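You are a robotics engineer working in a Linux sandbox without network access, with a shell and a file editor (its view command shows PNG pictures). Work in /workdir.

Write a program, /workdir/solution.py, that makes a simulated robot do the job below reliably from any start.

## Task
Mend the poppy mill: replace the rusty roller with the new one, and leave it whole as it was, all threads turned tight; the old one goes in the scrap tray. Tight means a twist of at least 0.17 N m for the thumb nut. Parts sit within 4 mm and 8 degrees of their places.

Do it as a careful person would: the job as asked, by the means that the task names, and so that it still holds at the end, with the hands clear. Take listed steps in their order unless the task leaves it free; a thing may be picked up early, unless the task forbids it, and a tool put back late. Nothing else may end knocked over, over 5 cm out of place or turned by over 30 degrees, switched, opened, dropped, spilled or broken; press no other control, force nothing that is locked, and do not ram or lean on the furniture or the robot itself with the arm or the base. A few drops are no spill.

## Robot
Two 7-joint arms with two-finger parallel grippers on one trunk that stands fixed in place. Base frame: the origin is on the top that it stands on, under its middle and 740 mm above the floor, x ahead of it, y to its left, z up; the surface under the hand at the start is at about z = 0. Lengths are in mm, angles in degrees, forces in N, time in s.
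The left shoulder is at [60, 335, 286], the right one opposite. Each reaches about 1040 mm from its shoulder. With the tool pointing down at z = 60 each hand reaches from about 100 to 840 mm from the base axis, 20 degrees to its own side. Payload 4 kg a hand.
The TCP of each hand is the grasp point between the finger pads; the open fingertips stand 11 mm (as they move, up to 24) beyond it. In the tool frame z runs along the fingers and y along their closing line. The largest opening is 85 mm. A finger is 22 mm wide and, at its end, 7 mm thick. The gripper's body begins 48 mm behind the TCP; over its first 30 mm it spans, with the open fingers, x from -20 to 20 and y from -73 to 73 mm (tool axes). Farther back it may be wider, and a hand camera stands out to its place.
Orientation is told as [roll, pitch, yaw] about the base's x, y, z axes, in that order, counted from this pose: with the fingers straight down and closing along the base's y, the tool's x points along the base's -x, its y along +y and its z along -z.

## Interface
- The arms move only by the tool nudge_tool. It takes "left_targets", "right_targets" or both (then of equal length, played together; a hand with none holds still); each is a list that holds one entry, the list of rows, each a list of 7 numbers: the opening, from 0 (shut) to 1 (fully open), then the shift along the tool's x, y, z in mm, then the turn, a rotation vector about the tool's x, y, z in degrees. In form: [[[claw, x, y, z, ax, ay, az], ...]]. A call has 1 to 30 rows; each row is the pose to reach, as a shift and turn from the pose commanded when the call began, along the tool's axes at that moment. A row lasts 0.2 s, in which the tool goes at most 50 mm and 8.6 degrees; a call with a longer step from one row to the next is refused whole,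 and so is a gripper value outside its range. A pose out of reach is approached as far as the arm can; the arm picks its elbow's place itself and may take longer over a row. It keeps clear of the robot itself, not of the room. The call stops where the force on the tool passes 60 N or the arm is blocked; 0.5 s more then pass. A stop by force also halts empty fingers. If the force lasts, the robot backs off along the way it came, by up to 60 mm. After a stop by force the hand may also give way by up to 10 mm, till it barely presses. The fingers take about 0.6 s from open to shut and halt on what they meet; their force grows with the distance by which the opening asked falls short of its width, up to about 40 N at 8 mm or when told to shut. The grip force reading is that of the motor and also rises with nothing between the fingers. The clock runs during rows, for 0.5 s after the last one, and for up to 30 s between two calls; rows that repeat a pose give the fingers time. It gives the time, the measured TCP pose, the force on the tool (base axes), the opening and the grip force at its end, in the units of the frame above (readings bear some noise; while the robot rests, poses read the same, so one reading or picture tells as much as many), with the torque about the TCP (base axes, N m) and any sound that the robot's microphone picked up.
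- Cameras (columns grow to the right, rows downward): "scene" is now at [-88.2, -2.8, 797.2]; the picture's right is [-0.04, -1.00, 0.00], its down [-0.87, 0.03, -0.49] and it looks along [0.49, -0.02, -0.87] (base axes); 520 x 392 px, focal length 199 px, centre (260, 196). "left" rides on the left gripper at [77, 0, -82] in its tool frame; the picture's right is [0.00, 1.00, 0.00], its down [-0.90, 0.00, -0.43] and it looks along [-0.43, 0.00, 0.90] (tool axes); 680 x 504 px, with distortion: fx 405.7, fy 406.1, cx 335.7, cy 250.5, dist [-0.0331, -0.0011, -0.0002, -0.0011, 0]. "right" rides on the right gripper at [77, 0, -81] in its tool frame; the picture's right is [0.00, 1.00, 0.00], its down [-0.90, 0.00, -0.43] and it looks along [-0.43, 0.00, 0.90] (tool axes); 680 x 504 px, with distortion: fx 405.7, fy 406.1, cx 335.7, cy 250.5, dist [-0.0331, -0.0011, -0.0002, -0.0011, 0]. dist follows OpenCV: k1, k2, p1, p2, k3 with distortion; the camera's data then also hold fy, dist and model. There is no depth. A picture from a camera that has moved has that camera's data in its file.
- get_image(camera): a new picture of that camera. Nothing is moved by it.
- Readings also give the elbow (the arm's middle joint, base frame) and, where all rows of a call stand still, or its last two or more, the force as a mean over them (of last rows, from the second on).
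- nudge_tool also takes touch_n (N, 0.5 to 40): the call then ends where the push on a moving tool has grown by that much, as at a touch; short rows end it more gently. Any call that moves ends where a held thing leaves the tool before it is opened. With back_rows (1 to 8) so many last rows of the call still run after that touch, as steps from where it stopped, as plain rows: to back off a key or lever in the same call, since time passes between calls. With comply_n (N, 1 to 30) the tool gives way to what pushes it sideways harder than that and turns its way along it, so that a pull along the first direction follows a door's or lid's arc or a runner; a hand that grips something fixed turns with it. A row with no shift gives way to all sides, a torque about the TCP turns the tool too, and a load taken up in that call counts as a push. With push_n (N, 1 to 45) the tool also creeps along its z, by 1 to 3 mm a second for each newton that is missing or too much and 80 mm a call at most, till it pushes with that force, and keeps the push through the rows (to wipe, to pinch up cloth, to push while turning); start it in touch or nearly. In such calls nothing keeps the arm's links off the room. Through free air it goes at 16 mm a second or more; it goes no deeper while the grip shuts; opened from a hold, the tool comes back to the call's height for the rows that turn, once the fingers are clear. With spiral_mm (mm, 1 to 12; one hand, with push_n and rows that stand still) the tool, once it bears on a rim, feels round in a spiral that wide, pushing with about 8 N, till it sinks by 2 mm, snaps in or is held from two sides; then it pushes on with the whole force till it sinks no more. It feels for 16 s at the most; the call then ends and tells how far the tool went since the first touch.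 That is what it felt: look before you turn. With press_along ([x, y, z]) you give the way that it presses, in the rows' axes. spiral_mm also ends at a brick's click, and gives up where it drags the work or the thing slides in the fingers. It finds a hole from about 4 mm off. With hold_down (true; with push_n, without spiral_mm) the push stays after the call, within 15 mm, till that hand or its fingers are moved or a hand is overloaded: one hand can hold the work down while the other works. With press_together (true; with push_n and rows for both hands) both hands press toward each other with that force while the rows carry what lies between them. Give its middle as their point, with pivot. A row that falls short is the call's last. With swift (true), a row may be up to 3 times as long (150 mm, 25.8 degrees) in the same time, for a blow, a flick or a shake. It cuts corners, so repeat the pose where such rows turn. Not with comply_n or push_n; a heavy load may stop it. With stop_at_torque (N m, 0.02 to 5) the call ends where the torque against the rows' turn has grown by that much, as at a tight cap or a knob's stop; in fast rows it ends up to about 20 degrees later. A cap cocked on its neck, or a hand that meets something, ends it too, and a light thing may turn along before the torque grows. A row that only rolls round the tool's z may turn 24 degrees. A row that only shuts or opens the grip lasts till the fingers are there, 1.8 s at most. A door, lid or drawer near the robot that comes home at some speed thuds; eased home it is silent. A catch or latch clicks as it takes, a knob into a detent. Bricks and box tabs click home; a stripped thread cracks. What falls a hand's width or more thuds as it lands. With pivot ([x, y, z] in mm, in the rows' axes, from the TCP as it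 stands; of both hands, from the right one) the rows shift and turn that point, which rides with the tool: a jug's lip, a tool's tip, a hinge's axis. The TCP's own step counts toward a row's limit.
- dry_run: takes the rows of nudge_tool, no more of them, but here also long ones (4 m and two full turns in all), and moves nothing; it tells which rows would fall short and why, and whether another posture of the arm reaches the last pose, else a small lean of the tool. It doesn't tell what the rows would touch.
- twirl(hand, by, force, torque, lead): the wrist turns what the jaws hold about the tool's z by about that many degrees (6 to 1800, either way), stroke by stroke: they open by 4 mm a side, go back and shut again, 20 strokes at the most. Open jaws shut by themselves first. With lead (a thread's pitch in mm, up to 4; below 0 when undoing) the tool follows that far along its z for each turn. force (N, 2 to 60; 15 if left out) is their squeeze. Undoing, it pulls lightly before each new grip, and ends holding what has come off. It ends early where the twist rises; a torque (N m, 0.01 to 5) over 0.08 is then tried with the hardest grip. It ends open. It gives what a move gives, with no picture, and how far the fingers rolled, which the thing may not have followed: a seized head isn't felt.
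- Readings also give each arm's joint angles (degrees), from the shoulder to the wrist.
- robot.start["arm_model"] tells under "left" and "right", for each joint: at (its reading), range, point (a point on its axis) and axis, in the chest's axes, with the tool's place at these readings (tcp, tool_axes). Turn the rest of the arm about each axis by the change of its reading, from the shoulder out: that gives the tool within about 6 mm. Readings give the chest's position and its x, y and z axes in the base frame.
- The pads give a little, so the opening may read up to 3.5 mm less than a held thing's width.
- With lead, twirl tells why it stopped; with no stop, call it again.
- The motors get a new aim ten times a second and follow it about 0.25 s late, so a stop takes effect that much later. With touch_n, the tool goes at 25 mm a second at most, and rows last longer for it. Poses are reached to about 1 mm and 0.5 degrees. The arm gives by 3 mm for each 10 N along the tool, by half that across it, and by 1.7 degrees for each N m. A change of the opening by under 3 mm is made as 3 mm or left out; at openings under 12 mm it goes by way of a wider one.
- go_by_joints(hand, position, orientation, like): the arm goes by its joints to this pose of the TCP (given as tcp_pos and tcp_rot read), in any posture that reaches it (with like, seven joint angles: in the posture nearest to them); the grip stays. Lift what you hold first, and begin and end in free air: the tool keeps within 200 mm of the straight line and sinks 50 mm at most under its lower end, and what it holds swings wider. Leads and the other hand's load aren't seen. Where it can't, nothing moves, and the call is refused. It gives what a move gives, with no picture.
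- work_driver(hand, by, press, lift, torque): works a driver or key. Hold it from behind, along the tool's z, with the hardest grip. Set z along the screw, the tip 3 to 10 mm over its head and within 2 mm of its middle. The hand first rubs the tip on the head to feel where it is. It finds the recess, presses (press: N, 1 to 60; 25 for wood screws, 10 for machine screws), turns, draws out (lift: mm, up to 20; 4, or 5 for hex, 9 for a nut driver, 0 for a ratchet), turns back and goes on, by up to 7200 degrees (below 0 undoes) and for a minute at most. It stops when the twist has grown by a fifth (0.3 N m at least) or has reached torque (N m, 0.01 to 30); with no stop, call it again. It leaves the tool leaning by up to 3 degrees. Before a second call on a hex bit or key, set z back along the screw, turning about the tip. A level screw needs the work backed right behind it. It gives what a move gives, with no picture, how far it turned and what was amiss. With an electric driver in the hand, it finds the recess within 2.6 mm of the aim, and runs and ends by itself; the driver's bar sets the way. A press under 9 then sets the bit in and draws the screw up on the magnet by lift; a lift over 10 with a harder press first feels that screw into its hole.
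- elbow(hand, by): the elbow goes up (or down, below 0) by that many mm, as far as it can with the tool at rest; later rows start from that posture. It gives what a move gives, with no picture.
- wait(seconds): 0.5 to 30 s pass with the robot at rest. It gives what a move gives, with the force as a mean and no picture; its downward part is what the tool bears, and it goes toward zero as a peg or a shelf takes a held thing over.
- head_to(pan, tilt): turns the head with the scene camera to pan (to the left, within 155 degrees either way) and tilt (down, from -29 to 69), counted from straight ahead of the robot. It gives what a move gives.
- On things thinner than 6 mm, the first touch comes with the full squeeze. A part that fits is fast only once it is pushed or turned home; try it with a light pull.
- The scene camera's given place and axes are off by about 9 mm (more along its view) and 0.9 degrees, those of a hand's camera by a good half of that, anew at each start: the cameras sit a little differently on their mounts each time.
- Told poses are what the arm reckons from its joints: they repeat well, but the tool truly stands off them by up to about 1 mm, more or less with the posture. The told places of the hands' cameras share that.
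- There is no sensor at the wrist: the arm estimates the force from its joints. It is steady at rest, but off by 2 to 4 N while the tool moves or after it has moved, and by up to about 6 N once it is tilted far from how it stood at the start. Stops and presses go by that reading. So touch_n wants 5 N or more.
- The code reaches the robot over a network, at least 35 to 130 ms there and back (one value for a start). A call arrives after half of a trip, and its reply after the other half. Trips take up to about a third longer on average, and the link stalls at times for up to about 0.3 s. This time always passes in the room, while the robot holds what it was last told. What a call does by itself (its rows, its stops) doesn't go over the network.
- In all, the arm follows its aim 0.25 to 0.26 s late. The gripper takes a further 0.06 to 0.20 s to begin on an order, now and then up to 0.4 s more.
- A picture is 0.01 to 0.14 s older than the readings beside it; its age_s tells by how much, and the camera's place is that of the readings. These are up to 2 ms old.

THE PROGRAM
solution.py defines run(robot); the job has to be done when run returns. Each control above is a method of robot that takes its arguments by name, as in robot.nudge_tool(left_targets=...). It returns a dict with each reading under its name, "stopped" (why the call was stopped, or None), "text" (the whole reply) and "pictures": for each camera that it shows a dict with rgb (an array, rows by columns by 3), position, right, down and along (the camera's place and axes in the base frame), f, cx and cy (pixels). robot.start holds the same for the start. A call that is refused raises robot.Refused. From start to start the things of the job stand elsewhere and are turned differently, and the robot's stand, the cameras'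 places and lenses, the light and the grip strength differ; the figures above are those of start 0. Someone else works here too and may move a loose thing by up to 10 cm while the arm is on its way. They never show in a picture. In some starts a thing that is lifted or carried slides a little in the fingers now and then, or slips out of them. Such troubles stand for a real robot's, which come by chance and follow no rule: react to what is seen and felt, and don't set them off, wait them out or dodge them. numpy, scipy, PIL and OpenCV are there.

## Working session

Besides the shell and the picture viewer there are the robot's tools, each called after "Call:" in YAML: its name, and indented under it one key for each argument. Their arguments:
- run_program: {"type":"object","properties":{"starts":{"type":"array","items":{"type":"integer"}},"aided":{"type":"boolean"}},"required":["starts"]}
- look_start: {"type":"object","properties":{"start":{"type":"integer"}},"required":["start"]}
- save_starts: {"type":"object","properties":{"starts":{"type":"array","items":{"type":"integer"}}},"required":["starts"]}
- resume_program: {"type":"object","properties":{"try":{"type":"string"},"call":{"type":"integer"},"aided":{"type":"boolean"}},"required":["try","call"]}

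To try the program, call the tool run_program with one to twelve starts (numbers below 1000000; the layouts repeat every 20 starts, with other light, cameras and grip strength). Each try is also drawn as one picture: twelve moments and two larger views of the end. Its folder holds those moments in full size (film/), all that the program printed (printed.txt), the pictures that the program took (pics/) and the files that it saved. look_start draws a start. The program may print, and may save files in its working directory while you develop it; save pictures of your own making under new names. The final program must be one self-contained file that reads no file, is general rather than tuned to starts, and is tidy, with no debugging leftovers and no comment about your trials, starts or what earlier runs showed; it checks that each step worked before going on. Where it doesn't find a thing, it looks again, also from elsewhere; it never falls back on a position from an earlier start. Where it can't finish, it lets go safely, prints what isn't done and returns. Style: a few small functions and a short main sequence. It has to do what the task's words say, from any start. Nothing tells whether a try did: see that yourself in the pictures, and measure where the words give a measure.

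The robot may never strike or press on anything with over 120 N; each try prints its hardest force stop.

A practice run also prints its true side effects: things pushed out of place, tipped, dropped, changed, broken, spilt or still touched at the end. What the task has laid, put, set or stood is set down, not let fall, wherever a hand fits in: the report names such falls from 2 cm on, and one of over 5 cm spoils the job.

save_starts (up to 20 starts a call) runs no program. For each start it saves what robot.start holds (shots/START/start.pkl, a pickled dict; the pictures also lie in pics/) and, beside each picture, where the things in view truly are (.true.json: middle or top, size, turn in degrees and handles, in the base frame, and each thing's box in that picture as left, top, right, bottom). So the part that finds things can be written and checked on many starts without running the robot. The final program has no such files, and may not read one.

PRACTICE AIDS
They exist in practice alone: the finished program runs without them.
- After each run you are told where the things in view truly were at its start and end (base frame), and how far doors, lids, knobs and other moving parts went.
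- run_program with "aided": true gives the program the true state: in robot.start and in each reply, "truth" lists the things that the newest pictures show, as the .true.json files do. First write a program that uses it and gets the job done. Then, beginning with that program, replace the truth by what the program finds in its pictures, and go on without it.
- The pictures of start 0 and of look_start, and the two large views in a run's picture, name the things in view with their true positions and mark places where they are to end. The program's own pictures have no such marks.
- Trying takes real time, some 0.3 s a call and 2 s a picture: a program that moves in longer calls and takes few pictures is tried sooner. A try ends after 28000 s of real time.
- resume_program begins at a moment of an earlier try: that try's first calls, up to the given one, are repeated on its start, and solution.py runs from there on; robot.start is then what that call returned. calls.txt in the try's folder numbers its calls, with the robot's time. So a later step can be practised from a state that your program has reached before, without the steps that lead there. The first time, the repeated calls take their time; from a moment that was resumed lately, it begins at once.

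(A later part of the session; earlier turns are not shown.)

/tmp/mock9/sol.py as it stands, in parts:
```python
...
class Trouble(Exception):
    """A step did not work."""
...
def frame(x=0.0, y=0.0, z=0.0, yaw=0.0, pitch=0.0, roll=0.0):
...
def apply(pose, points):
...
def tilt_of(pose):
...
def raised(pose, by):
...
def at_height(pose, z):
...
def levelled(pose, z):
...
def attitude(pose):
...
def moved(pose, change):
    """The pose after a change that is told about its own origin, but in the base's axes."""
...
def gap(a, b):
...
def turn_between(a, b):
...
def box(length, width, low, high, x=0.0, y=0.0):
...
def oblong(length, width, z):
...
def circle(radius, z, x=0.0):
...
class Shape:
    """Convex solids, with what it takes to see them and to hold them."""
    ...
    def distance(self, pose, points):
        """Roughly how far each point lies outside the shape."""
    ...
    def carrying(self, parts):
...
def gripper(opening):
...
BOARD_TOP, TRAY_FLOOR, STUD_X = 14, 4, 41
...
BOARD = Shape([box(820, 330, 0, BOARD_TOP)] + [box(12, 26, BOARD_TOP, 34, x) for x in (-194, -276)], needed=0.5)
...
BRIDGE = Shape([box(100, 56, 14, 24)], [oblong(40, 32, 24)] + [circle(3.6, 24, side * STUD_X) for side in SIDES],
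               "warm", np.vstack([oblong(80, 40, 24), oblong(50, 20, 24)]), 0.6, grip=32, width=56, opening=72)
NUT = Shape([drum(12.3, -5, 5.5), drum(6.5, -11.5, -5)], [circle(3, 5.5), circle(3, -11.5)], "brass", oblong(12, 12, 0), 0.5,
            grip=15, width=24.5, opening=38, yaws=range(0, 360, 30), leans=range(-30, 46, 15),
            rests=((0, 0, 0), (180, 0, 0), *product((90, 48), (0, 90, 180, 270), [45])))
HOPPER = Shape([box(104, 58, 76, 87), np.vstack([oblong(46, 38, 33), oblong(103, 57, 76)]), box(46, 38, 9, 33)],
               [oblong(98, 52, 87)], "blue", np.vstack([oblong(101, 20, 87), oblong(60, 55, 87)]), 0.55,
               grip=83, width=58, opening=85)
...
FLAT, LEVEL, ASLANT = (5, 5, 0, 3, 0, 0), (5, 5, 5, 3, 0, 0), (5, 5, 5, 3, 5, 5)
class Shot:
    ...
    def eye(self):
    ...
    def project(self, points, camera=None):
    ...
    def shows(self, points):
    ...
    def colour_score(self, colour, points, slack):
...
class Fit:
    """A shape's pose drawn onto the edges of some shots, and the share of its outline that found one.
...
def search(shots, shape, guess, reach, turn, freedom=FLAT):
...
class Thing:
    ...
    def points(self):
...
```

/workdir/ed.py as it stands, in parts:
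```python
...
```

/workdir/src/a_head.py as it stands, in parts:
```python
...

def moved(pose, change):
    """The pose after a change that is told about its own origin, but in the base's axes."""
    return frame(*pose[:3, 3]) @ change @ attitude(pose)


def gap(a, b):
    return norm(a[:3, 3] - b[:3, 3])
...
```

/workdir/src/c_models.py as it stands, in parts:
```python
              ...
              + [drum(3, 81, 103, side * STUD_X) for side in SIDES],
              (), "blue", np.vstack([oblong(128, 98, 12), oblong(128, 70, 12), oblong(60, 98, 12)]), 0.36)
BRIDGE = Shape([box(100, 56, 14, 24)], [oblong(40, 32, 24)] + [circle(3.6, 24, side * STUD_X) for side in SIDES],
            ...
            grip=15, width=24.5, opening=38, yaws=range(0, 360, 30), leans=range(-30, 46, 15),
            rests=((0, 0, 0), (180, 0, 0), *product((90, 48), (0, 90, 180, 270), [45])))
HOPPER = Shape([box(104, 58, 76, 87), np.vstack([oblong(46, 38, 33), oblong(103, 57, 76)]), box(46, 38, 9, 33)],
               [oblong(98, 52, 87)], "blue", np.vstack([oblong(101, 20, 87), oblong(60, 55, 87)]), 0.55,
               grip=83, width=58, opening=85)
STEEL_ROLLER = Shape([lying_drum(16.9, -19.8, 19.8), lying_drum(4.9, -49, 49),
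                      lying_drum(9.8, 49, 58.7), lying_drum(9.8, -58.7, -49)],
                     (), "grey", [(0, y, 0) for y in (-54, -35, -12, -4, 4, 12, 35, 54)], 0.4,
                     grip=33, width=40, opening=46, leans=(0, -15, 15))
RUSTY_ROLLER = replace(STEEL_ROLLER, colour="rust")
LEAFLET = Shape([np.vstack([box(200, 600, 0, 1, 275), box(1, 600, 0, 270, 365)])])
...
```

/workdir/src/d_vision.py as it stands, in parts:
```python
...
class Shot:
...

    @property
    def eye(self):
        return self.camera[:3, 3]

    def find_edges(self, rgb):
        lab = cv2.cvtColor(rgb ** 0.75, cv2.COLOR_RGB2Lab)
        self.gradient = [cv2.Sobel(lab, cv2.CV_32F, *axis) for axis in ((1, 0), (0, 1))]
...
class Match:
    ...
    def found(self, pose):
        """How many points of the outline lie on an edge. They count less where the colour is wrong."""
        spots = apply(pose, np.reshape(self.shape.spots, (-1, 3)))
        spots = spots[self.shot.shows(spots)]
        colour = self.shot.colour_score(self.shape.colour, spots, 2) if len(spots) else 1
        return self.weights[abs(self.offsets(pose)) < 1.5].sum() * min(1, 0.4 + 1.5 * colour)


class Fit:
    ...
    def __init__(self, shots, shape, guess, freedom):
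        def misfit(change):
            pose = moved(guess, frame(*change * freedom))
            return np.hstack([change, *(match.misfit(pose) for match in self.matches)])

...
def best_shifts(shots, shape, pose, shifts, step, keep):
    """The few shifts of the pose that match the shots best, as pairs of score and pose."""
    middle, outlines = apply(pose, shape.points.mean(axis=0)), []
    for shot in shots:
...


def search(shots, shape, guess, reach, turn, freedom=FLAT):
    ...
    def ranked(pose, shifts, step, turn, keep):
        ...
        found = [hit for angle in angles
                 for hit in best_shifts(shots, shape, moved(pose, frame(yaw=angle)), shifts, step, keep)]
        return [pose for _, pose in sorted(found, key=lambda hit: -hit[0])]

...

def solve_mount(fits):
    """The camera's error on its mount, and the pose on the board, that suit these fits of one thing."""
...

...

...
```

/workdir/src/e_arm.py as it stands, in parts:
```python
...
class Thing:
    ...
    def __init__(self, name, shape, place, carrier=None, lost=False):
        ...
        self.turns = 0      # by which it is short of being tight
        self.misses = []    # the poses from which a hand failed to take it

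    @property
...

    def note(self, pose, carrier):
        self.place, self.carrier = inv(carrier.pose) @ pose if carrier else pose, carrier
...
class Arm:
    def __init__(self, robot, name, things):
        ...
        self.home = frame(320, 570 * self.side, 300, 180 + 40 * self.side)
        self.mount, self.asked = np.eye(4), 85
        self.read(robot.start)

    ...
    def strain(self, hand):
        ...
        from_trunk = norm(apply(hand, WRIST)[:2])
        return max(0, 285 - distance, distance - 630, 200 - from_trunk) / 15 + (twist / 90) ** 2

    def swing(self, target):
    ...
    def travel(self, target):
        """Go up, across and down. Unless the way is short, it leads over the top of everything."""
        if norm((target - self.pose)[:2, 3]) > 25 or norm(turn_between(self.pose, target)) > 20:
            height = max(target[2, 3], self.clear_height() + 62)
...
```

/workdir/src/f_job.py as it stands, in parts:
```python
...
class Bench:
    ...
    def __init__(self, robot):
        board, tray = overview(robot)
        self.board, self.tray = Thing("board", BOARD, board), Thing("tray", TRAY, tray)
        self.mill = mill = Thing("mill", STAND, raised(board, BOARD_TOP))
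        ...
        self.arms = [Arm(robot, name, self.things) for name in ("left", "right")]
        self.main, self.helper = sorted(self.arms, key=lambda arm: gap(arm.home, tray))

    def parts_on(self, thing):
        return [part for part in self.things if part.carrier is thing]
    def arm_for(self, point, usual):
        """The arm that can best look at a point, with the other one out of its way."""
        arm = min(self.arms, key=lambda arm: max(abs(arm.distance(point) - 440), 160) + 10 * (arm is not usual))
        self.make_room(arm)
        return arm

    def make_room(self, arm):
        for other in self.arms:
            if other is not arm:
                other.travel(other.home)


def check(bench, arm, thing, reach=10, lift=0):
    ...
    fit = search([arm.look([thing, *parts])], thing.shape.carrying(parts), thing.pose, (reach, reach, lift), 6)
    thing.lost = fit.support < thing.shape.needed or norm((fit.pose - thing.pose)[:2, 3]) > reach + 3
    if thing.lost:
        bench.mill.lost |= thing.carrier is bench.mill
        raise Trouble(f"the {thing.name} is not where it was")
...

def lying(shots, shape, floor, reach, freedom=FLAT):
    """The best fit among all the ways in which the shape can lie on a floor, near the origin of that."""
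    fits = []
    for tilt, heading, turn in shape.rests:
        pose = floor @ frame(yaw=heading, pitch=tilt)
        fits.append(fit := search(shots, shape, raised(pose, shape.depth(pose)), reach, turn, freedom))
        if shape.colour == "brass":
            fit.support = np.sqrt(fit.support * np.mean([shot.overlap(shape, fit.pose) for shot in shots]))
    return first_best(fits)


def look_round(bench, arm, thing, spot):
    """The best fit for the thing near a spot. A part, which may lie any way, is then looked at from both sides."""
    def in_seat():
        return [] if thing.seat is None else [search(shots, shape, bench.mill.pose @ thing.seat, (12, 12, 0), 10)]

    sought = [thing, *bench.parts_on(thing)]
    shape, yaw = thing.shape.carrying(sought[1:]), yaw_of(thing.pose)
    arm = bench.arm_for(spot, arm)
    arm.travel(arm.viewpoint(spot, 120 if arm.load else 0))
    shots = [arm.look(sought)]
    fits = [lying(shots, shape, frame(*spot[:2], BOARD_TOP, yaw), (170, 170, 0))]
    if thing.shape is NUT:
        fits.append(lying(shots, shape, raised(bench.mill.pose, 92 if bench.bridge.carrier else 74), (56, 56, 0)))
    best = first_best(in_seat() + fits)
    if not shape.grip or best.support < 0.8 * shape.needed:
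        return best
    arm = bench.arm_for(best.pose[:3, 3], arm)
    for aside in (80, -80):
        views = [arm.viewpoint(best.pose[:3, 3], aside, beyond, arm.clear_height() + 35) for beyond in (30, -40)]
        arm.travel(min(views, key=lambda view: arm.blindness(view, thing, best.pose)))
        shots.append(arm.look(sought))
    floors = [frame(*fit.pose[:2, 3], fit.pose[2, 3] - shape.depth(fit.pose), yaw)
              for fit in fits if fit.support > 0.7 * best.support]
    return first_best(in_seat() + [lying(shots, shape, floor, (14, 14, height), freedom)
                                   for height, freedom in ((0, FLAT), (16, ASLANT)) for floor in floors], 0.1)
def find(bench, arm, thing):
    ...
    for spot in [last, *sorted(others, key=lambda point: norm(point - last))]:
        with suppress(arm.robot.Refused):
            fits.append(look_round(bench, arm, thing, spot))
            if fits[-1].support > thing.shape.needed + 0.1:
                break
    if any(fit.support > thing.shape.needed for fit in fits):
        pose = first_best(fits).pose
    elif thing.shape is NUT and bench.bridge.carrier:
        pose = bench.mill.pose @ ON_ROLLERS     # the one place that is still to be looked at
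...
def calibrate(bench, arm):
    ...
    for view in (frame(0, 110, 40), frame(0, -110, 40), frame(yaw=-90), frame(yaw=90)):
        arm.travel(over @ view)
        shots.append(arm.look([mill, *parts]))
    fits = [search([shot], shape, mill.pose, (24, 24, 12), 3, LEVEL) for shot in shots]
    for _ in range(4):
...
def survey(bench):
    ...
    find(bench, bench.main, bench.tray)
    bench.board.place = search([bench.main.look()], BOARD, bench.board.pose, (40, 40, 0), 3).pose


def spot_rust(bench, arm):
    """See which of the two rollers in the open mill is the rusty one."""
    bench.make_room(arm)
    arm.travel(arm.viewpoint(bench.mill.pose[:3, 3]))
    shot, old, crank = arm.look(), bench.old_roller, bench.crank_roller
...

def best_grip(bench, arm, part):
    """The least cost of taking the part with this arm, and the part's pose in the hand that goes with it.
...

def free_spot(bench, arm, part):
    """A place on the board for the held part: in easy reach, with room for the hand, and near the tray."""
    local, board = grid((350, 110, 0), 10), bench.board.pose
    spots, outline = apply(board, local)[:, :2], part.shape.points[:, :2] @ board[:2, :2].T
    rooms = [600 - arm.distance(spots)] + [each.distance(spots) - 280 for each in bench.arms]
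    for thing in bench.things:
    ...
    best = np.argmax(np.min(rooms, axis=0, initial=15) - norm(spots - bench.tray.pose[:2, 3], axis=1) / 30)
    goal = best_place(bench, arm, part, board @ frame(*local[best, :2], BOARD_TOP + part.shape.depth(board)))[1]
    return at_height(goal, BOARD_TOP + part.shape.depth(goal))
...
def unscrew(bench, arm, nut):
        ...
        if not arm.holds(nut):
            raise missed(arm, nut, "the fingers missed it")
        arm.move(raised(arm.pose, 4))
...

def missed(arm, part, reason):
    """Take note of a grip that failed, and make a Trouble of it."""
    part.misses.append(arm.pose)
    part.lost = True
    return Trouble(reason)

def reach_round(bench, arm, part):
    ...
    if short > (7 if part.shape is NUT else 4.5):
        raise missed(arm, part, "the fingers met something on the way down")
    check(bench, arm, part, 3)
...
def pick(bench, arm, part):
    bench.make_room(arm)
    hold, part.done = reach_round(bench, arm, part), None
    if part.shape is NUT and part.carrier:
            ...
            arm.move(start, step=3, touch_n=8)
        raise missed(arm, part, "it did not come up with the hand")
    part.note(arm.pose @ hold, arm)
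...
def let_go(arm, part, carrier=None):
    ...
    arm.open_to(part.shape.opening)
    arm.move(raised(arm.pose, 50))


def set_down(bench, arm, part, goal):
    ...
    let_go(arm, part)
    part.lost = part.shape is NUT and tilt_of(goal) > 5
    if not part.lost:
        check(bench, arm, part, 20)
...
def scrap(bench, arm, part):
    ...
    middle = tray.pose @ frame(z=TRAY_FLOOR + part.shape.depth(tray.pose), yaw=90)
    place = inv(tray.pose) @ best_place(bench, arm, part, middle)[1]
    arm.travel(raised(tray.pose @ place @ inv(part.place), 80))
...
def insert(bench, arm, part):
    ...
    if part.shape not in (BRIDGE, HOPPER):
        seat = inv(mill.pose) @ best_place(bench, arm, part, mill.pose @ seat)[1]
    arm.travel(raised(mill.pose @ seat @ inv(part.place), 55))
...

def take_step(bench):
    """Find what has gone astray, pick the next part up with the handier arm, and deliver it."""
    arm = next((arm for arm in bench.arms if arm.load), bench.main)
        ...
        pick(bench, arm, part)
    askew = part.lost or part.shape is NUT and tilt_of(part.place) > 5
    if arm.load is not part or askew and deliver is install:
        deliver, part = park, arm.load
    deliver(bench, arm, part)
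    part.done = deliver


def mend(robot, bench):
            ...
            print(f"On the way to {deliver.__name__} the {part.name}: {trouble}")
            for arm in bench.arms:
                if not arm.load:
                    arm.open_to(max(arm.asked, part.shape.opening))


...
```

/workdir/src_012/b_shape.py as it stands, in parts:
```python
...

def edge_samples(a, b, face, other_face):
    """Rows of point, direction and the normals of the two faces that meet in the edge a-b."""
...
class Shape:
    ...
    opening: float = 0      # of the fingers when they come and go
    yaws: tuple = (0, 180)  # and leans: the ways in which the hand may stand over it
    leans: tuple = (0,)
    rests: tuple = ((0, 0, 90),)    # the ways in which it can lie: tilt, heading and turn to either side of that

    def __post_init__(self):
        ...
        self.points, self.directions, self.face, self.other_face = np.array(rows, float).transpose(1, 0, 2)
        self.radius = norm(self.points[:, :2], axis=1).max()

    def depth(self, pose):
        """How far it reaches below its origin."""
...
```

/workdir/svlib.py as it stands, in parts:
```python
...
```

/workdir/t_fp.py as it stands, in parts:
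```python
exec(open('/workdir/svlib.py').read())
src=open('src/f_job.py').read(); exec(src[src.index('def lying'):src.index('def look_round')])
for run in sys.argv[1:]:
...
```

View /workdir/pics/m.png

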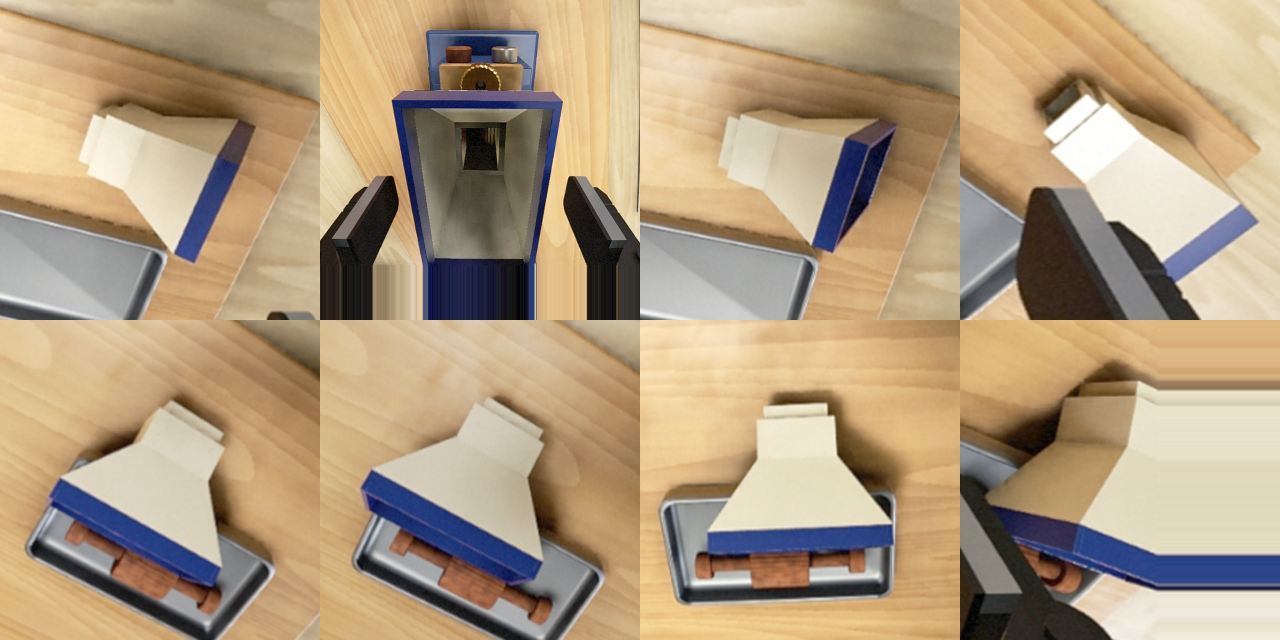

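```bash
cd /workdir; cp -r src src_013; python3 - <<'E'
exec(open('/workdir/svlib.py').read())
st=pickle.load(open('shots/0/start.pkl','rb'))
m=st['arm_model']['right']; print({k:(v if k!='joints' else [j['range'] for j in v]) for k,v in m.items()} if isinstance(m,dict) else m)
for run,n in (('013_start329',14),('013_start329',16),('013_start328',15)):
    p=sload(run,n); s=sshot(p); H=[(nm,T) for nm,T,h,l,c in p['things'] if h]; print(run,n,[h[0] for h in H])
E
grep -h "CHECK mill" runs/013_start329/log.txt | head -3 | cut -c1-150
for s in 219 323 325 331 334 336; do grep -A14 "== pick rusty" runs/013_start$s/log.txt | grep '\]t ' | head -1 | cut -c1-120;  grep -A14 "== install new" runs/013_start$s/log.txt | grep '\]t ' | head -1 | cut -c1-120; done
```

```text
{'at': [-3.76, 20.08, -42.86, 82.9, 13.51, 82.43, 140.85], 'range': [[-175.0, 175.0], [-126.0, 126.0], [-175.0, 175.0], [2.0, 145.0], [-175.0, 175.0], [-117.0, 117.0], [-175.0, 175.0]], 'point': [[60.0, -330.0, -128.3], [59.6, -335.4, 0.0], [131.3, -346.5, 197.6], [199.6, -346.3, 396.7], [356.0, -210.9, 370.3], [437.3, -144.4, 356.2], [436.7, -144.2, 188.7]], 'axis': [[0.0, 0.0, 1.0], [0.0656, 0.9978, 0.0], [-0.3426, 0.0225, -0.9392], [-0.5894, 0.7734, 0.2335], [-0.7683, -0.6259, 0.1337], [-0.6314, 0.7755, 0.0022], [0.0029, -0.0004, 1.0]], 'slides': [False, False, False, False, False, False, False], 'tcp': [436.3, -144.2, 46.7], 'tool_axes': [[-1.0, 0.0, 0.0029], [0.0, 1.0, 0.0004], [-0.0029, 0.0004, -1.0]]}
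013_start329 14 ['tray']
013_start329 16 ['mill', 'hopper', 'bridge', 'thumb nut', 'thumb nut', 'rusty roller', 'crank roller']
013_start328 15 []
   CHECK mill s16 35 at 342.0 -99.8 14.0 -110.2 0.0 0.0 moved -0.0 0.0 0.0 0.0 ERR -0.2 -0.1 -0.3 cpu0.8
   CHECK mill s18 35 at 342.0 -99.8 14.0 -110.3 0.0 0.0 moved 0.0 0.0 0.0 -0.0 ERR -0.1 -0.1 -0.3 cpu0.8
   CHECK mill s20 35 at 341.9 -99.7 14.0 -110.3 0.0 0.0 moved 0.0 0.0 0.0 -0.0 ERR -0.2 -0.2 -0.3 cpu0.8
#227 t487 r n7[0.5 -4.8 -0.1 29.5 0.0 0.3 -0.0]t > 379.7 34.0 110.9 | 0.0 9.7 -144.5 o 45.6 F -0 1 0 J 57 31 10 106 -6 3
#266 t543 r n22[0.0 -6.1 0.3 34.4 0.0 0.5 -0.3]t > 379.6 34.0 109.0 | 0.1 10.1 -144.4 o 40.0 F -3 0 -4 J 61 32 16 106 -1
#232 t470 r n8[0.5 -5.3 0.4 30.0 -0.4 -0.0 -0.2]t > 313.0 -74.9 110.3 | 0.2 10.3 -159.8 o 45.6 F 0 -1 7 J 51 20 2 128 12
#267 t524 l n22[0.0 -6.0 -0.3 34.5 -0.1 -0.1 -0.1]t > 313.3 -74.2 108.3 | -0.2 10.1 -159.7 o 40.0 F 3 -0 -1 J 74 36 16 9
#239 t527 r n8[0.5 -5.3 -0.1 29.5 -0.0 -0.2 0.1]t > 355.5 20.8 111.1 | -0.3 9.8 -173.5 o 45.6 F -0 -1 4 J 63 30 12 108 1
#279 t584 r n22[0.0 -6.3 0.5 34.3 -0.3 -0.1 -0.2]t > 355.6 19.9 109.3 | 0.1 10.0 -173.5 o 40.0 F -0 0 -3 J 62 30 10 108 
#228 t475 r n7[0.5 -4.7 0.2 29.5 0.2 0.2 0.4]t > 283.9 -109.7 110.5 | -0.1 10.1 -140.7 o 45.5 F -1 1 6 J 41 16 -6 136 8 
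#271 t539 r n22[0.0 -6.3 0.2 34.3 0.1 -0.1 -0.2]t > 284.9 -108.6 109.4 | 0.1 10.1 -140.6 o 40.0 F -1 1 -3 J 42 16 -4 136
#221 t461 r n7[0.5 -5.3 -0.2 29.2 -0.1 -0.1 -0.2]t > 346.4 -71.6 110.6 | 0.3 9.9 -148.6 o 45.6 F -2 -1 5 J 44 22 -0 124 
#258 t512 r n22[0.0 -6.1 -0.1 34.0 0.1 -0.1 0.1]t > 345.8 -72.1 127.0 | 0.1 10.0 -148.9 o 39.9 F -2 0 -3 J 44 20 0 123 5
#220 t469 r n8[0.5 -5.3 0.1 29.8 0.1 -0.2 0.3]t > 244.1 -96.4 110.0 | -0.3 10.0 160.9 o 45.6 F 0 0 7 J 57 18 -6 132 23 3
#256 t526 r n22[0.0 -6.1 -0.1 35.0 0.0 -0.0 -0.1]t > 244.7 -96.9 109.4 | 0.0 10.0 160.4 o 39.9 F -1 -1 -4 J 57 18 -6 132
```

```bash
cd /workdir; cat >> svlib.py <<'E'
class _P: pass
def sought(p):
    H=[(nm,T) for nm,T,h,l,c in p['things'] if h]; parts=[]
    for nm,T in H[1:]:
        q=_P(); q.shape=SH[nm]; q.place=inv(H[0][1])@T; parts.append(q)
    return SH[H[0][0]].carrying(parts),H[0][1]
E
python3 - <<'E'
exec(open('/workdir/svlib.py').read())
ims=[]
for run,n in (('013_start329',16),('013_start328',16),('013_start331',16),('013_start333',16)):
    p=sload(run,n); s=sshot(p); sh,T=sought(p); f=Fit([s],sh,T,FLAT); m=f.matches[0]
    sp=apply(T,sh.spots); sp=sp[s.shows(sp)]
    print(run,'%.2f'%f.support,'seen',s.shows(apply(T,m.points)).sum(),'of',len(m.points),'exp',m.expected,'colour',s.colour_score(sh.colour,sp,2),len(sp))
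    im=draw(s,[(sh,f.pose)],crop=False,k=1)
    for x,y in s.project(sp): cv2.circle(im,(int(x),int(y)),4,(255,0,0),1)
    ims.append(im)
sheet(ims,2)
E
```

```text
013_start329 0.35 seen 643 of 643 exp 643 colour 0.0 12
013_start328 0.68 seen 663 of 663 exp 663 colour 0.25 12
013_start331 0.64 seen 669 of 669 exp 669 colour 0.25 12
013_start333 0.67 seen 582 of 582 exp 582 colour 0.25 12
```

View /workdir/pics/m.png

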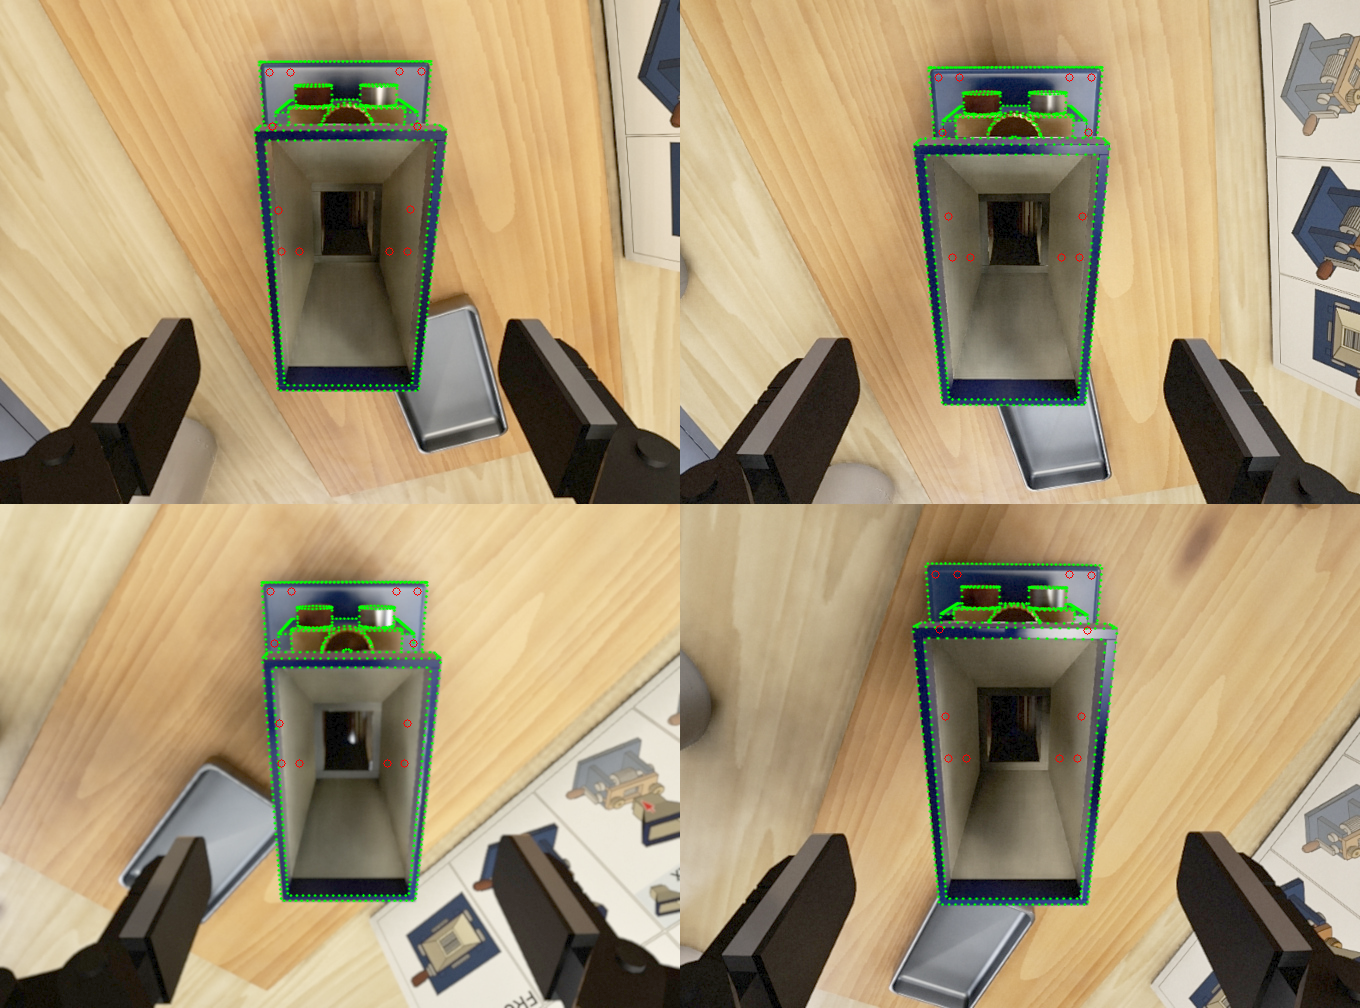

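```bash
cd /workdir; python3 - <<'E'
from ed import sub
# shapes
sub('b','''    yaws: tuple = (0, 180)  # and leans: the ways in which the hand may stand over it
    leans: tuple = (0,)
    rests: tuple = ((0, 0, 90),)    # the ways in which it can lie: tilt, heading and turn to either side of that
''','''    yaws: tuple = (0, 180)  # and leans: the ways in which the hand may stand over it
    leans: tuple = (0,)
    rests: tuple = ((np.eye(4), 90),)   # the ways in which it can lie, each with a turn to either side
''')
sub('b','''        self.radius = norm(self.points[:, :2], axis=1).max()
''','''        self.radius = norm(self.points[:, :2], axis=1).max()
        self.middle = (self.points.min(axis=0) + self.points.max(axis=0)) / 2
''')
sub('b','''def edge_samples(''','''def toppled(*attitudes):
    return [(frame(yaw=heading) @ pose, 45) for pose in attitudes for heading in (0, 90, 180, 270)]


def edge_samples(''')
sub('c','''            rests=((0, 0, 0), (180, 0, 0), *product((90, 48), (0, 90, 180, 270), [45])))''',
'''            rests=[(frame(), 0), (frame(pitch=180), 0), *toppled(frame(pitch=90), frame(pitch=48))])''')
sub('c','''HOPPER = Shape([box(104, 58, 76, 87), np.vstack([oblong(46, 38, 33), oblong(103, 57, 76)]), box(46, 38, 9, 33)],
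               [oblong(98, 52, 87)], "blue", np.vstack([oblong(101, 20, 87), oblong(60, 55, 87)]), 0.55,
               grip=83, width=58, opening=85)
''','''HOPPER = Shape([box(104, 58, 76, 87), np.vstack([oblong(46, 38, 33), oblong(103, 57, 76)]),
                box(46, 38, 9, 33), box(39, 31, 0, 9)], [oblong(98, 52, 87)], "blue", box(101, 55, 80, 86), 0.5,
               grip=83, width=58, opening=85, leans=range(-45, 61, 15),
               rests=[(frame(), 90), (frame(pitch=180), 90), *toppled(frame(pitch=66), frame(roll=83), frame(roll=60))])
HOPPER_GRIPS = ([frame(0, 0, HOPPER.grip, 0, lean) for lean in range(-45, 46, 15)]       # across its collar
                + [frame(0, 19, 33, 90, lean) @ frame(x=12) for lean in (45, 60, 90)]    # across its spout
                + [frame(0, 0, 10, 0, lean) for lean in (135, 150)])                     # when it is upside down
''')
# vision
sub('d','''        colour = self.shot.colour_score(self.shape.colour, spots, 2) if len(spots) else 1
''','''        colour = self.shot.colour_score(self.shape.colour, spots, 2) if len(spots) and self.shape.grip else 1
''')
sub('d','''They count less where the colour is wrong.''','''They count less where a part's colour is wrong.''')
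E
cat > t_mill.py <<'E'
exec(open('/workdir/svlib.py').read())
import sys,collections
rng=np.random.default_rng(0); name=sys.argv[1]; R=collections.defaultdict(list); F=[]
C=list(checks('013_*',name)); C=[C[i] for i in rng.permutation(len(C))[:int(sys.argv[2])]]
for run,n,st,l in C:
    p=sload(run,n); s=sshot(p); sh,T=sought(p); R[st].append((round(search([s],sh,T,(4,4,0),3).support,2),run[-3:],n))
    a=rng.uniform(0,7); r=rng.uniform(25,100); F.append(round(search([s],sh,moved(T,frame(r*np.cos(a),r*np.sin(a),0,rng.uniform(-20,20))),(10,10,0),6).support,2))
for k,v in R.items(): print(name,k,len(v),[(float(a),b,c) for a,b,c in sorted(v)[:3]],'med',np.median([x[0] for x in v]))
print('false',np.sort(F)[-8:],np.median(F))
E
(python3 t_mill.py mill 70 & python3 t_mill.py hopper 50; python3 t_mill.py tray 8; wait)
```

```text
hopper pick 33 [(0.73, '331', 18), (0.81, '325', 72), (0.85, '333', 69)] med 0.97
hopper park 9 [(0.98, '338', 19), (0.99, '333', 19), (1.0, '219', 19)] med 1.0
hopper install 8 [(0.75, '334', 70), (0.81, '331', 70), (0.85, '219', 75)] med 0.885
false [0.35 0.36 0.39 0.4  0.41 0.46 0.47 0.5 ] 0.13
tray scrap 8 [(0.91, '333', 36), (0.92, '219', 36), (0.93, '325', 39)] med 0.93
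false [0.05 0.11 0.22 0.23 0.3  0.32 0.36 0.59] 0.265
mill install 31 [(0.59, '336', 43), (0.61, '323', 41), (0.61, '323', 42)] med 0.7
mill pick 21 [(0.6, '331', 33), (0.65, '219', 33), (0.67, '325', 27)] med 0.78
mill screw_down 18 [(0.64, '325', 57), (0.66, '219', 63), (0.66, '334', 66)] med 0.72
false [0.25 0.26 0.27 0.28 0.29 0.32 0.51 0.51] 0.155
```

```bash
cd /workdir; python3 - <<'E'
from ed import sub
sub('a','''def moved(pose, change):
    """The pose after a change that is told about its own origin, but in the base's axes."""
    return frame(*pose[:3, 3]) @ change @ attitude(pose)


''','')
sub('b','''    def depth(self, pose):''','''    def moved(self, pose, change):
        """The pose after a change that is told about the shape's middle, but in the base's axes."""
        middle = frame(*apply(pose, self.middle))
        return middle @ change @ inv(middle) @ pose

    def depth(self, pose):''')
sub('c','''oblong(60, 98, 12)]), 0.36)''','''oblong(60, 98, 12)]), 0.42)''')
s=open('src/d_vision.py').read()
s=s.replace('= moved(guess','= shape.moved(guess').replace('shape, moved(pose','shape, shape.moved(pose').replace('apply(pose, shape.points.mean(axis=0))','apply(pose, shape.middle)')
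open('src/d_vision.py','w').write(s)
s=open('src/f_job.py').read()
a=s.index('def lying'); b=s.index('def look_round')
s=s[:a]+s[b:]
open('src/f_job.py','w').write(s)
sub('d','''def solve_mount(fits):''','''def lying(shots, shape, floor, reach, freedom=FLAT):
    """The best fit among all the ways in which the shape can lie on a floor, near the origin of that."""
    fits = []
    for rest, turn in shape.rests:
        guess = at_height(floor @ rest @ frame(*-shape.middle), floor[2, 3] + shape.depth(rest))
        fits.append(fit := search(shots, shape, guess, reach, turn, freedom))
        if shape.colour == "brass":
            fit.support = np.sqrt(fit.support * np.mean([shot.overlap(shape, fit.pose) for shot in shots]))
    return first_best(fits)


def rocked(shots, shape, pose):
    """The fit that comes of tilting the pose this way and that, as the thing may be leaning on something."""
    best = Fit(shots, shape, pose, ASLANT)
    for _ in range(5):
        guesses = [shape.moved(best.pose, frame(pitch=pitch, roll=roll))
                   for pitch, roll in ((0, 0), (12, 0), (-12, 0), (0, 12), (0, -12))]
        fit = first_best([search(shots, shape, guess, (8, 8, 8), 4, ASLANT) for guess in guesses])
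        if fit.support < best.support + 0.02:
            break
        best = fit
    return best


def solve_mount(fits):''')
E
sed -i 's/moved(T,/sh.moved(T,/' t_mill.py
cat > t_hop.py <<'E'
exec(open('/workdir/svlib.py').read())
import sys
ims=[]; _s=first_best
def first_best(fits,*a):
    if len(fits)>8: print(*['%02.0f'%(100*f.support) for f in fits],end=' ')
    return _s(fits,*a)
def tell(f,t0): print('%.2f'%f.support,apply(f.pose,(0,0,43.7))-t['centre'],'tilt %.0f/%d'%(tilt_of(f.pose),t['tilt']),f.pose[2,:3],'cpu%.1f'%(time.process_time()-t0))
for run,ns in (('013_start328',(19,20,21)),('013_start333',(70,71,73)),('013_start338',(79,80))):
    ps=[sload(run,n) for n in ns]; S=[sshot(p) for p in ps]; t=[t for t in ps[0]['truth'] if t['name']=='poppy hopper'][0]; last=sought(ps[0])[1]
    t0=time.process_time(); f=lying(S[:1],HOPPER,frame(*last[:2,3],14),(170,170,0)); tell(f,t0); ims.append(draw(S[0],[(HOPPER,f.pose)],k=3))
    t0=time.process_time(); f=rocked(S[:1],HOPPER,f.pose); tell(f,t0);  ims.append(draw(S[0],[(HOPPER,f.pose)],k=3))
    t0=time.process_time(); f=rocked(S,HOPPER,f.pose); tell(f,t0)
    ims+=[draw(s,[(HOPPER,f.pose)],k=3) for s in S[:2]]
fitsheet(ims,4,320,300)
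E
python3 t_hop.py
```

```text
35 28 13 19 21 85 09 27 20 14 26 34 22 25 0.85 [ 1.28 -0.11  0.59] tilt 66/66 [-0.91  0.    0.41] cpu14.0
0.86 [1.91 0.73 2.73] tilt 66/66 [-0.91 -0.    0.41] cpu1.2
0.82 [0.93 0.42 0.47] tilt 66/66 [-0.92  0.    0.4 ] cpu2.9
28 29 38 26 44 23 20 36 20 50 15 39 22 56 0.56 [ 0.03  0.69 -2.73] tilt 60/55 [0.   0.87 0.5 ] cpu14.1
0.83 [0.02 0.55 2.39] tilt 54/55 [0.   0.81 0.59] cpu1.3
0.72 [-0.82  0.33  0.21] tilt 54/55 [-0.    0.81  0.59] cpu3.0
45 25 24 40 38 30 16 39 44 43 31 26 38 54 0.54 [ 2.36  0.51 -1.73] tilt 60/55 [0.   0.87 0.5 ] cpu13.6
0.77 [1.83 1.13 3.38] tilt 55/55 [-0.04  0.81  0.58] cpu1.3
0.65 [0.23 0.82 0.74] tilt 54/55 [-0.    0.81  0.58] cpu2.1
```

View /workdir/pics/m.png

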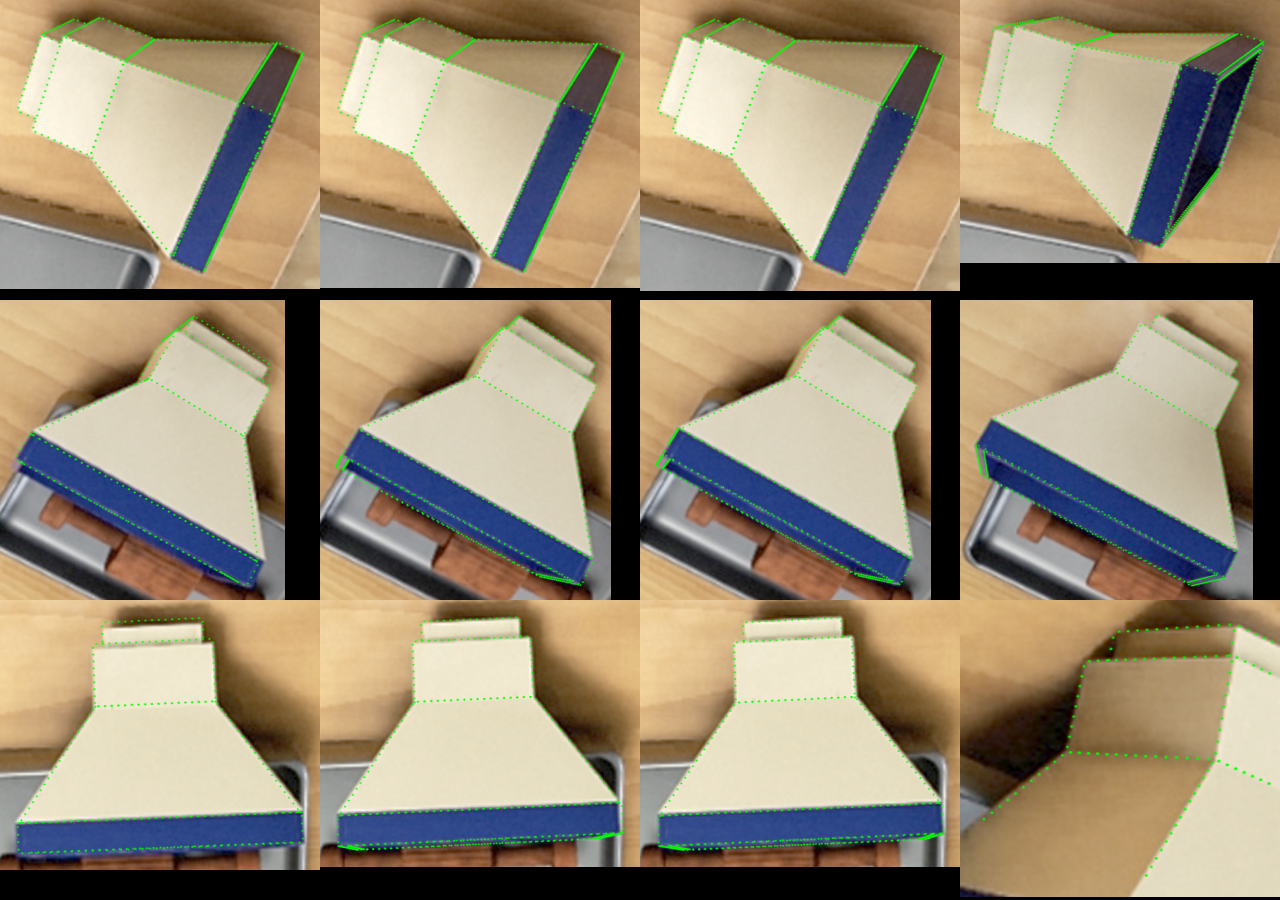

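```bash
cd /workdir; grep -h "^END" runs/013_start*/log.txt | head -12 | tr '\n' ' '; python3 - <<'E'
from ed import sub
sub('d','''            fit.support = np.sqrt(fit.support * np.mean([shot.overlap(shape, fit.pose) for shot in shots]))
    return first_best(fits)
''','''            fit.support = np.sqrt(fit.support * np.mean([shot.overlap(shape, fit.pose) for shot in shots]))
    if freedom is ASLANT and shape.colour != "brass":
        fits = [rocked(shots, shape, fit) for fit in sorted(fits, key=lambda fit: -fit.support)[:3]]
    return first_best(fits)
''')
sub('d','''def rocked(shots, shape, pose):
    """The fit that comes of tilting the pose this way and that, as the thing may be leaning on something."""
    best = Fit(shots, shape, pose, ASLANT)
''','''def rocked(shots, shape, best):
    """Better a fit by tilting it this way and that, as the thing may be leaning on something."""
''')
# things and arms
sub('e','''        self.misses = []    # the poses from which a hand failed to take it
''','''        self.alarms = 0     # how often it has seemed to be gone
''')
sub('e','''    def note(self, pose, carrier):''','''    @property
    def askew(self):
        """Whether it has yet to be set upright."""
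        return self.shape in (NUT, HOPPER) and tilt_of(self.place) > 5

    def note(self, pose, carrier):''')
sub('e','''        self.mount, self.asked = np.eye(4), 85
''','''        self.mount, self.asked, self.partner = np.eye(4), 85, None
        self.aim, self.misses = self.home, []   # where it was sent last, and where it was sent in vain
''')
sub('e','''        return max(0, 285 - distance, distance - 630, 200 - from_trunk) / 15 + (twist / 90) ** 2
''','''        misses = sum(norm((hand - miss)[:2, 3]) < 25 and norm(turn_between(hand, miss)) < 10 for miss in self.misses)
        return (max(0, 285 - distance, distance - 630, 200 - from_trunk) / 15
                + (twist / 90) ** 2 + (tilt_of(hand) / 45) ** 3 + 2 * misses)
''')
sub('e','''        """Go up, across and down. Unless the way is short, it leads over the top of everything."""
''','''        """Go up, across and down, with the other arm out of the way. A long way leads over the top of everything."""
        self.aim = target
        if target is not self.home:
            self.partner.travel(self.partner.home)
''')
# bench
sub('f','''Thing("board", BOARD, board), Thing''','''Thing("board", BOARD, board, lost=True), Thing''')
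sub('f','''key=lambda arm: gap(arm.home, tray))
''','''key=lambda arm: gap(arm.home, tray))
        self.main.partner, self.helper.partner = self.helper, self.main
''')
sub('f','''        """The arm that can best look at a point, with the other one out of its way."""
        arm = min(self.arms, key=lambda arm: max(abs(arm.distance(point) - 440), 160) + 10 * (arm is not usual))
        self.make_room(arm)
        return arm

    def make_room(self, arm):
        for other in self.arms:
            if other is not arm:
                other.travel(other.home)
''','''        """The arm that can best look at a point."""
        return min(self.arms, key=lambda arm: max(abs(arm.distance(point) - 440), 160) + 10 * (arm is not usual))
''')
sub('f','''    thing.lost = fit.support < thing.shape.needed or norm((fit.pose - thing.pose)[:2, 3]) > reach + 3
    if thing.lost:
''','''    needed = thing.shape.needed * 0.9 ** min(thing.alarms, 4)
    thing.lost = fit.support < needed or norm((fit.pose - thing.pose)[:2, 3]) > reach + 3
    if thing.lost:
        thing.alarms += 1
''')
sub('f','''    fits = [lying(shots, shape, frame(*spot[:2], BOARD_TOP, yaw), (170, 170, 0))]
    if thing.shape is NUT:
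        fits.append(lying(shots, shape, raised(bench.mill.pose, 92 if bench.bridge.carrier else 74), (56, 56, 0)))
    best = first_best(in_seat() + fits)
''','''    floors = [(frame(*spot[:2], BOARD_TOP, yaw), 170), (raised(bench.mill.pose, 92 if bench.bridge.carrier else 74), 56)]
    fits = {floor[2, 3]: lying(shots, shape, floor, (reach, reach, 0), FLAT if shape is NUT else ASLANT)
            for floor, reach in floors[:2 if shape.grip else 1]}
    best = first_best([*in_seat(), *fits.values()])
''')
sub('f','''    arm = bench.arm_for(best.pose[:3, 3], arm)
    for aside in (80, -80):
        views = [arm.viewpoint(best.pose[:3, 3], aside, beyond, arm.clear_height() + 35) for beyond in (30, -40)]
''','''    spot = apply(best.pose, shape.middle)
    arm = bench.arm_for(spot, arm)
    for aside in (80, -80):
        views = [arm.viewpoint(spot, aside, beyond, max(arm.clear_height(), spot[2] + 80) + 35) for beyond in (30, -40)]
''')
sub('f','''    floors = [frame(*fit.pose[:2, 3], fit.pose[2, 3] - shape.depth(fit.pose), yaw)
              for fit in fits if fit.support > 0.7 * best.support]
''','''    floors = [frame(*apply(fit.pose, shape.middle)[:2], z, yaw)
              for z, fit in fits.items() if fit.support > 0.7 * best.support]
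''')
sub('f','''        pose = first_best(fits).pose
''','''        pose = first_best(fits).pose if thing.shape.grip else levelled(first_best(fits).pose, BOARD_TOP)
''')
sub('f','''        arm.travel(over @ view)
        shots.append(arm.look([mill, *parts]))
''','''        with suppress(arm.robot.Refused):
            arm.travel(over @ view)
            shots.append(arm.look([mill, *parts]))
''')
sub('f','''(40, 40, 0), 3).pose
''','''(40, 40, 0), 3).pose
    bench.board.lost = False
''')
sub('f','''    bench.make_room(arm)
    arm.travel(arm.viewpoint(bench.mill''','''    arm.travel(arm.viewpoint(bench.mill''')
s=open('src/f_job.py').read()
a=s.index('def best_grip'); b=s.index('def free_spot')
s=s[:a]+'''def grips(part):
    """The hand poses that can take the part. A fallen nut is taken across its head or across its ends."""
    shape, pose = part.shape, part.pose
    fallen = shape is NUT and tilt_of(pose) > 20
    base = frame(*pose[:3, 3], np.degrees(np.arctan2(pose[1, 2], pose[0, 2]))) if fallen else pose
    floor = pose[2, 3] - shape.depth(pose) + 1.5
    leans = [0] if shape is NUT and part.carrier else shape.leans
    ways = HOPPER_GRIPS if shape is HOPPER else [frame(pitch=lean) @ frame(z=shape.grip) for lean in leans]
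    for yaw, way in product(shape.yaws, ways):
        hand = base @ frame(yaw=yaw) @ way
        if not (fallen and 0.2 < abs(hand[:3, 1] @ pose[:3, 2]) < 0.95):
            yield at_height(hand, max(hand[2, 3], floor + gripper(shape.width).depth(hand)))


def best_grip(bench, arm, part):
    """The least cost of taking the part with this arm, and the part's pose in the hand that goes with it.

    A fallen part is best taken with the hand leaning one way, so that leaning the other way sets it upright.
    """
    options = []
    for hand in grips(part):
        hold = inv(hand) @ part.pose
        cost = awkwardness(bench, arm, part, hand) + min(tilt_of(hold), 15) / 4 + tilt_of(hold) / 15
        cost += min(tilt_of(frame(pitch=lean) @ hold) for lean in part.shape.leans) / 15
        if not part.carrier:
            cost += 6 * arm.blindness(hand, part, part.pose) ** 2
        if part.shape in (BRIDGE, HOPPER) and tilt_of(hold) < 5:
            cost += min(arm.strain(bench.mill.pose @ part.seat @ inv(hold)), 4)
        options.append((cost, hold))
    return min(options, key=lambda option: option[0])


def best_place(bench, arm, part, pose):
    """Of the poses that are as good as this one for the held part, the one that suits the arm best."""
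    def cost(goal):
        return awkwardness(bench, arm, part, goal @ inv(part.place)) + tilt_of(inv(pose) @ goal) / 3

    return min((pose @ frame(yaw=yaw, pitch=lean) @ attitude(part.place)
                for yaw, lean in product(NUT.yaws if part.askew else part.shape.yaws, part.shape.leans)), key=cost)


'''+s[b:]
s=s.replace('middle)[1]','middle)').replace('@ seat)[1]','@ seat)').replace('depth(board)))[1]','depth(board)))')
open('src/f_job.py','w').write(s)
sub('f','''    spots, outline = apply(board, local)[:, :2], part.shape.points[:, :2] @ board[:2, :2].T
''','''    outline = circle(part.shape.radius + 20, 0) if part.askew else part.shape.points
    spots, outline = apply(board, local)[:, :2], outline[:, :2] @ board[:2, :2].T
''')
sub('f','''raise missed(arm, nut, "the''','''raise missed(nut, "the''')
sub('f','''def missed(arm, part, reason):
    """Take note of a grip that failed, and make a Trouble of it."""
    part.misses.append(arm.pose)
''','''def missed(part, reason):
    """A Trouble after which the part has to be looked for again."""
''')
sub('f','''missed(arm, part, "the fingers met''','''missed(part, "the fingers met''')
sub('f','''missed(arm, part, "it did''','''missed(part, "it did''')
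sub('f','''        part.lost = True
        raise Trouble("it does not go into its seat")''','''        raise missed(part, "it does not go into its seat")''')
sub('f','''    bench.make_room(arm)
    hold, part.done''','''    hold, part.done''')
sub('f','''    arm.move(raised(arm.pose, 50))
''','''    arm.move(arm.pose @ frame(z=50))
''')
sub('f','''    part.lost = part.shape is NUT and tilt_of(goal) > 5
''','''    part.lost = part.askew
''')
sub('f','''    askew = part.lost or part.shape is NUT and tilt_of(part.place) > 5
    if arm.load is not part or askew and deliver is install:
''','''    if arm.load is not part or deliver is install and (part.lost or part.askew):
''')
sub('f','''    part.done = deliver
''','''    part.done, arm.misses, arm.partner.misses = deliver, [], []
''')
sub('f','''            take_step(bench)
        except''','''            if bench.board.lost:
                survey(bench)
            take_step(bench)
        except''')
sub('f','''            for arm in bench.arms:
                if not arm.load:
''','''            for arm in bench.arms:
                arm.misses.append(arm.aim)
                if not arm.load:
''')
E
grep -n "make_room\|\.misses" src/*.py
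```

```text
END rt111 cpu18 END rt1872 cpu62 END rt1642 cpu67 END rt1734 cpu65 END rt416 cpu55 END rt421 cpu75 END rt1599 cpu58 END rt1743 cpu73 END rt1554 cpu59 END rt1553 cpu62 END rt211 cpu27 END rt1894 cpu100 src/e_arm.py:39:        self.aim, self.misses = self.home, []   # where it was sent last, and where it was sent in vain
src/e_arm.py:109:        misses = sum(norm((hand - miss)[:2, 3]) < 25 and norm(turn_between(hand, miss)) < 10 for miss in self.misses)
src/f_job.py:413:    part.done, arm.misses, arm.partner.misses = deliver, [], []
src/f_job.py:430:                arm.misses.append(arm.aim)
```

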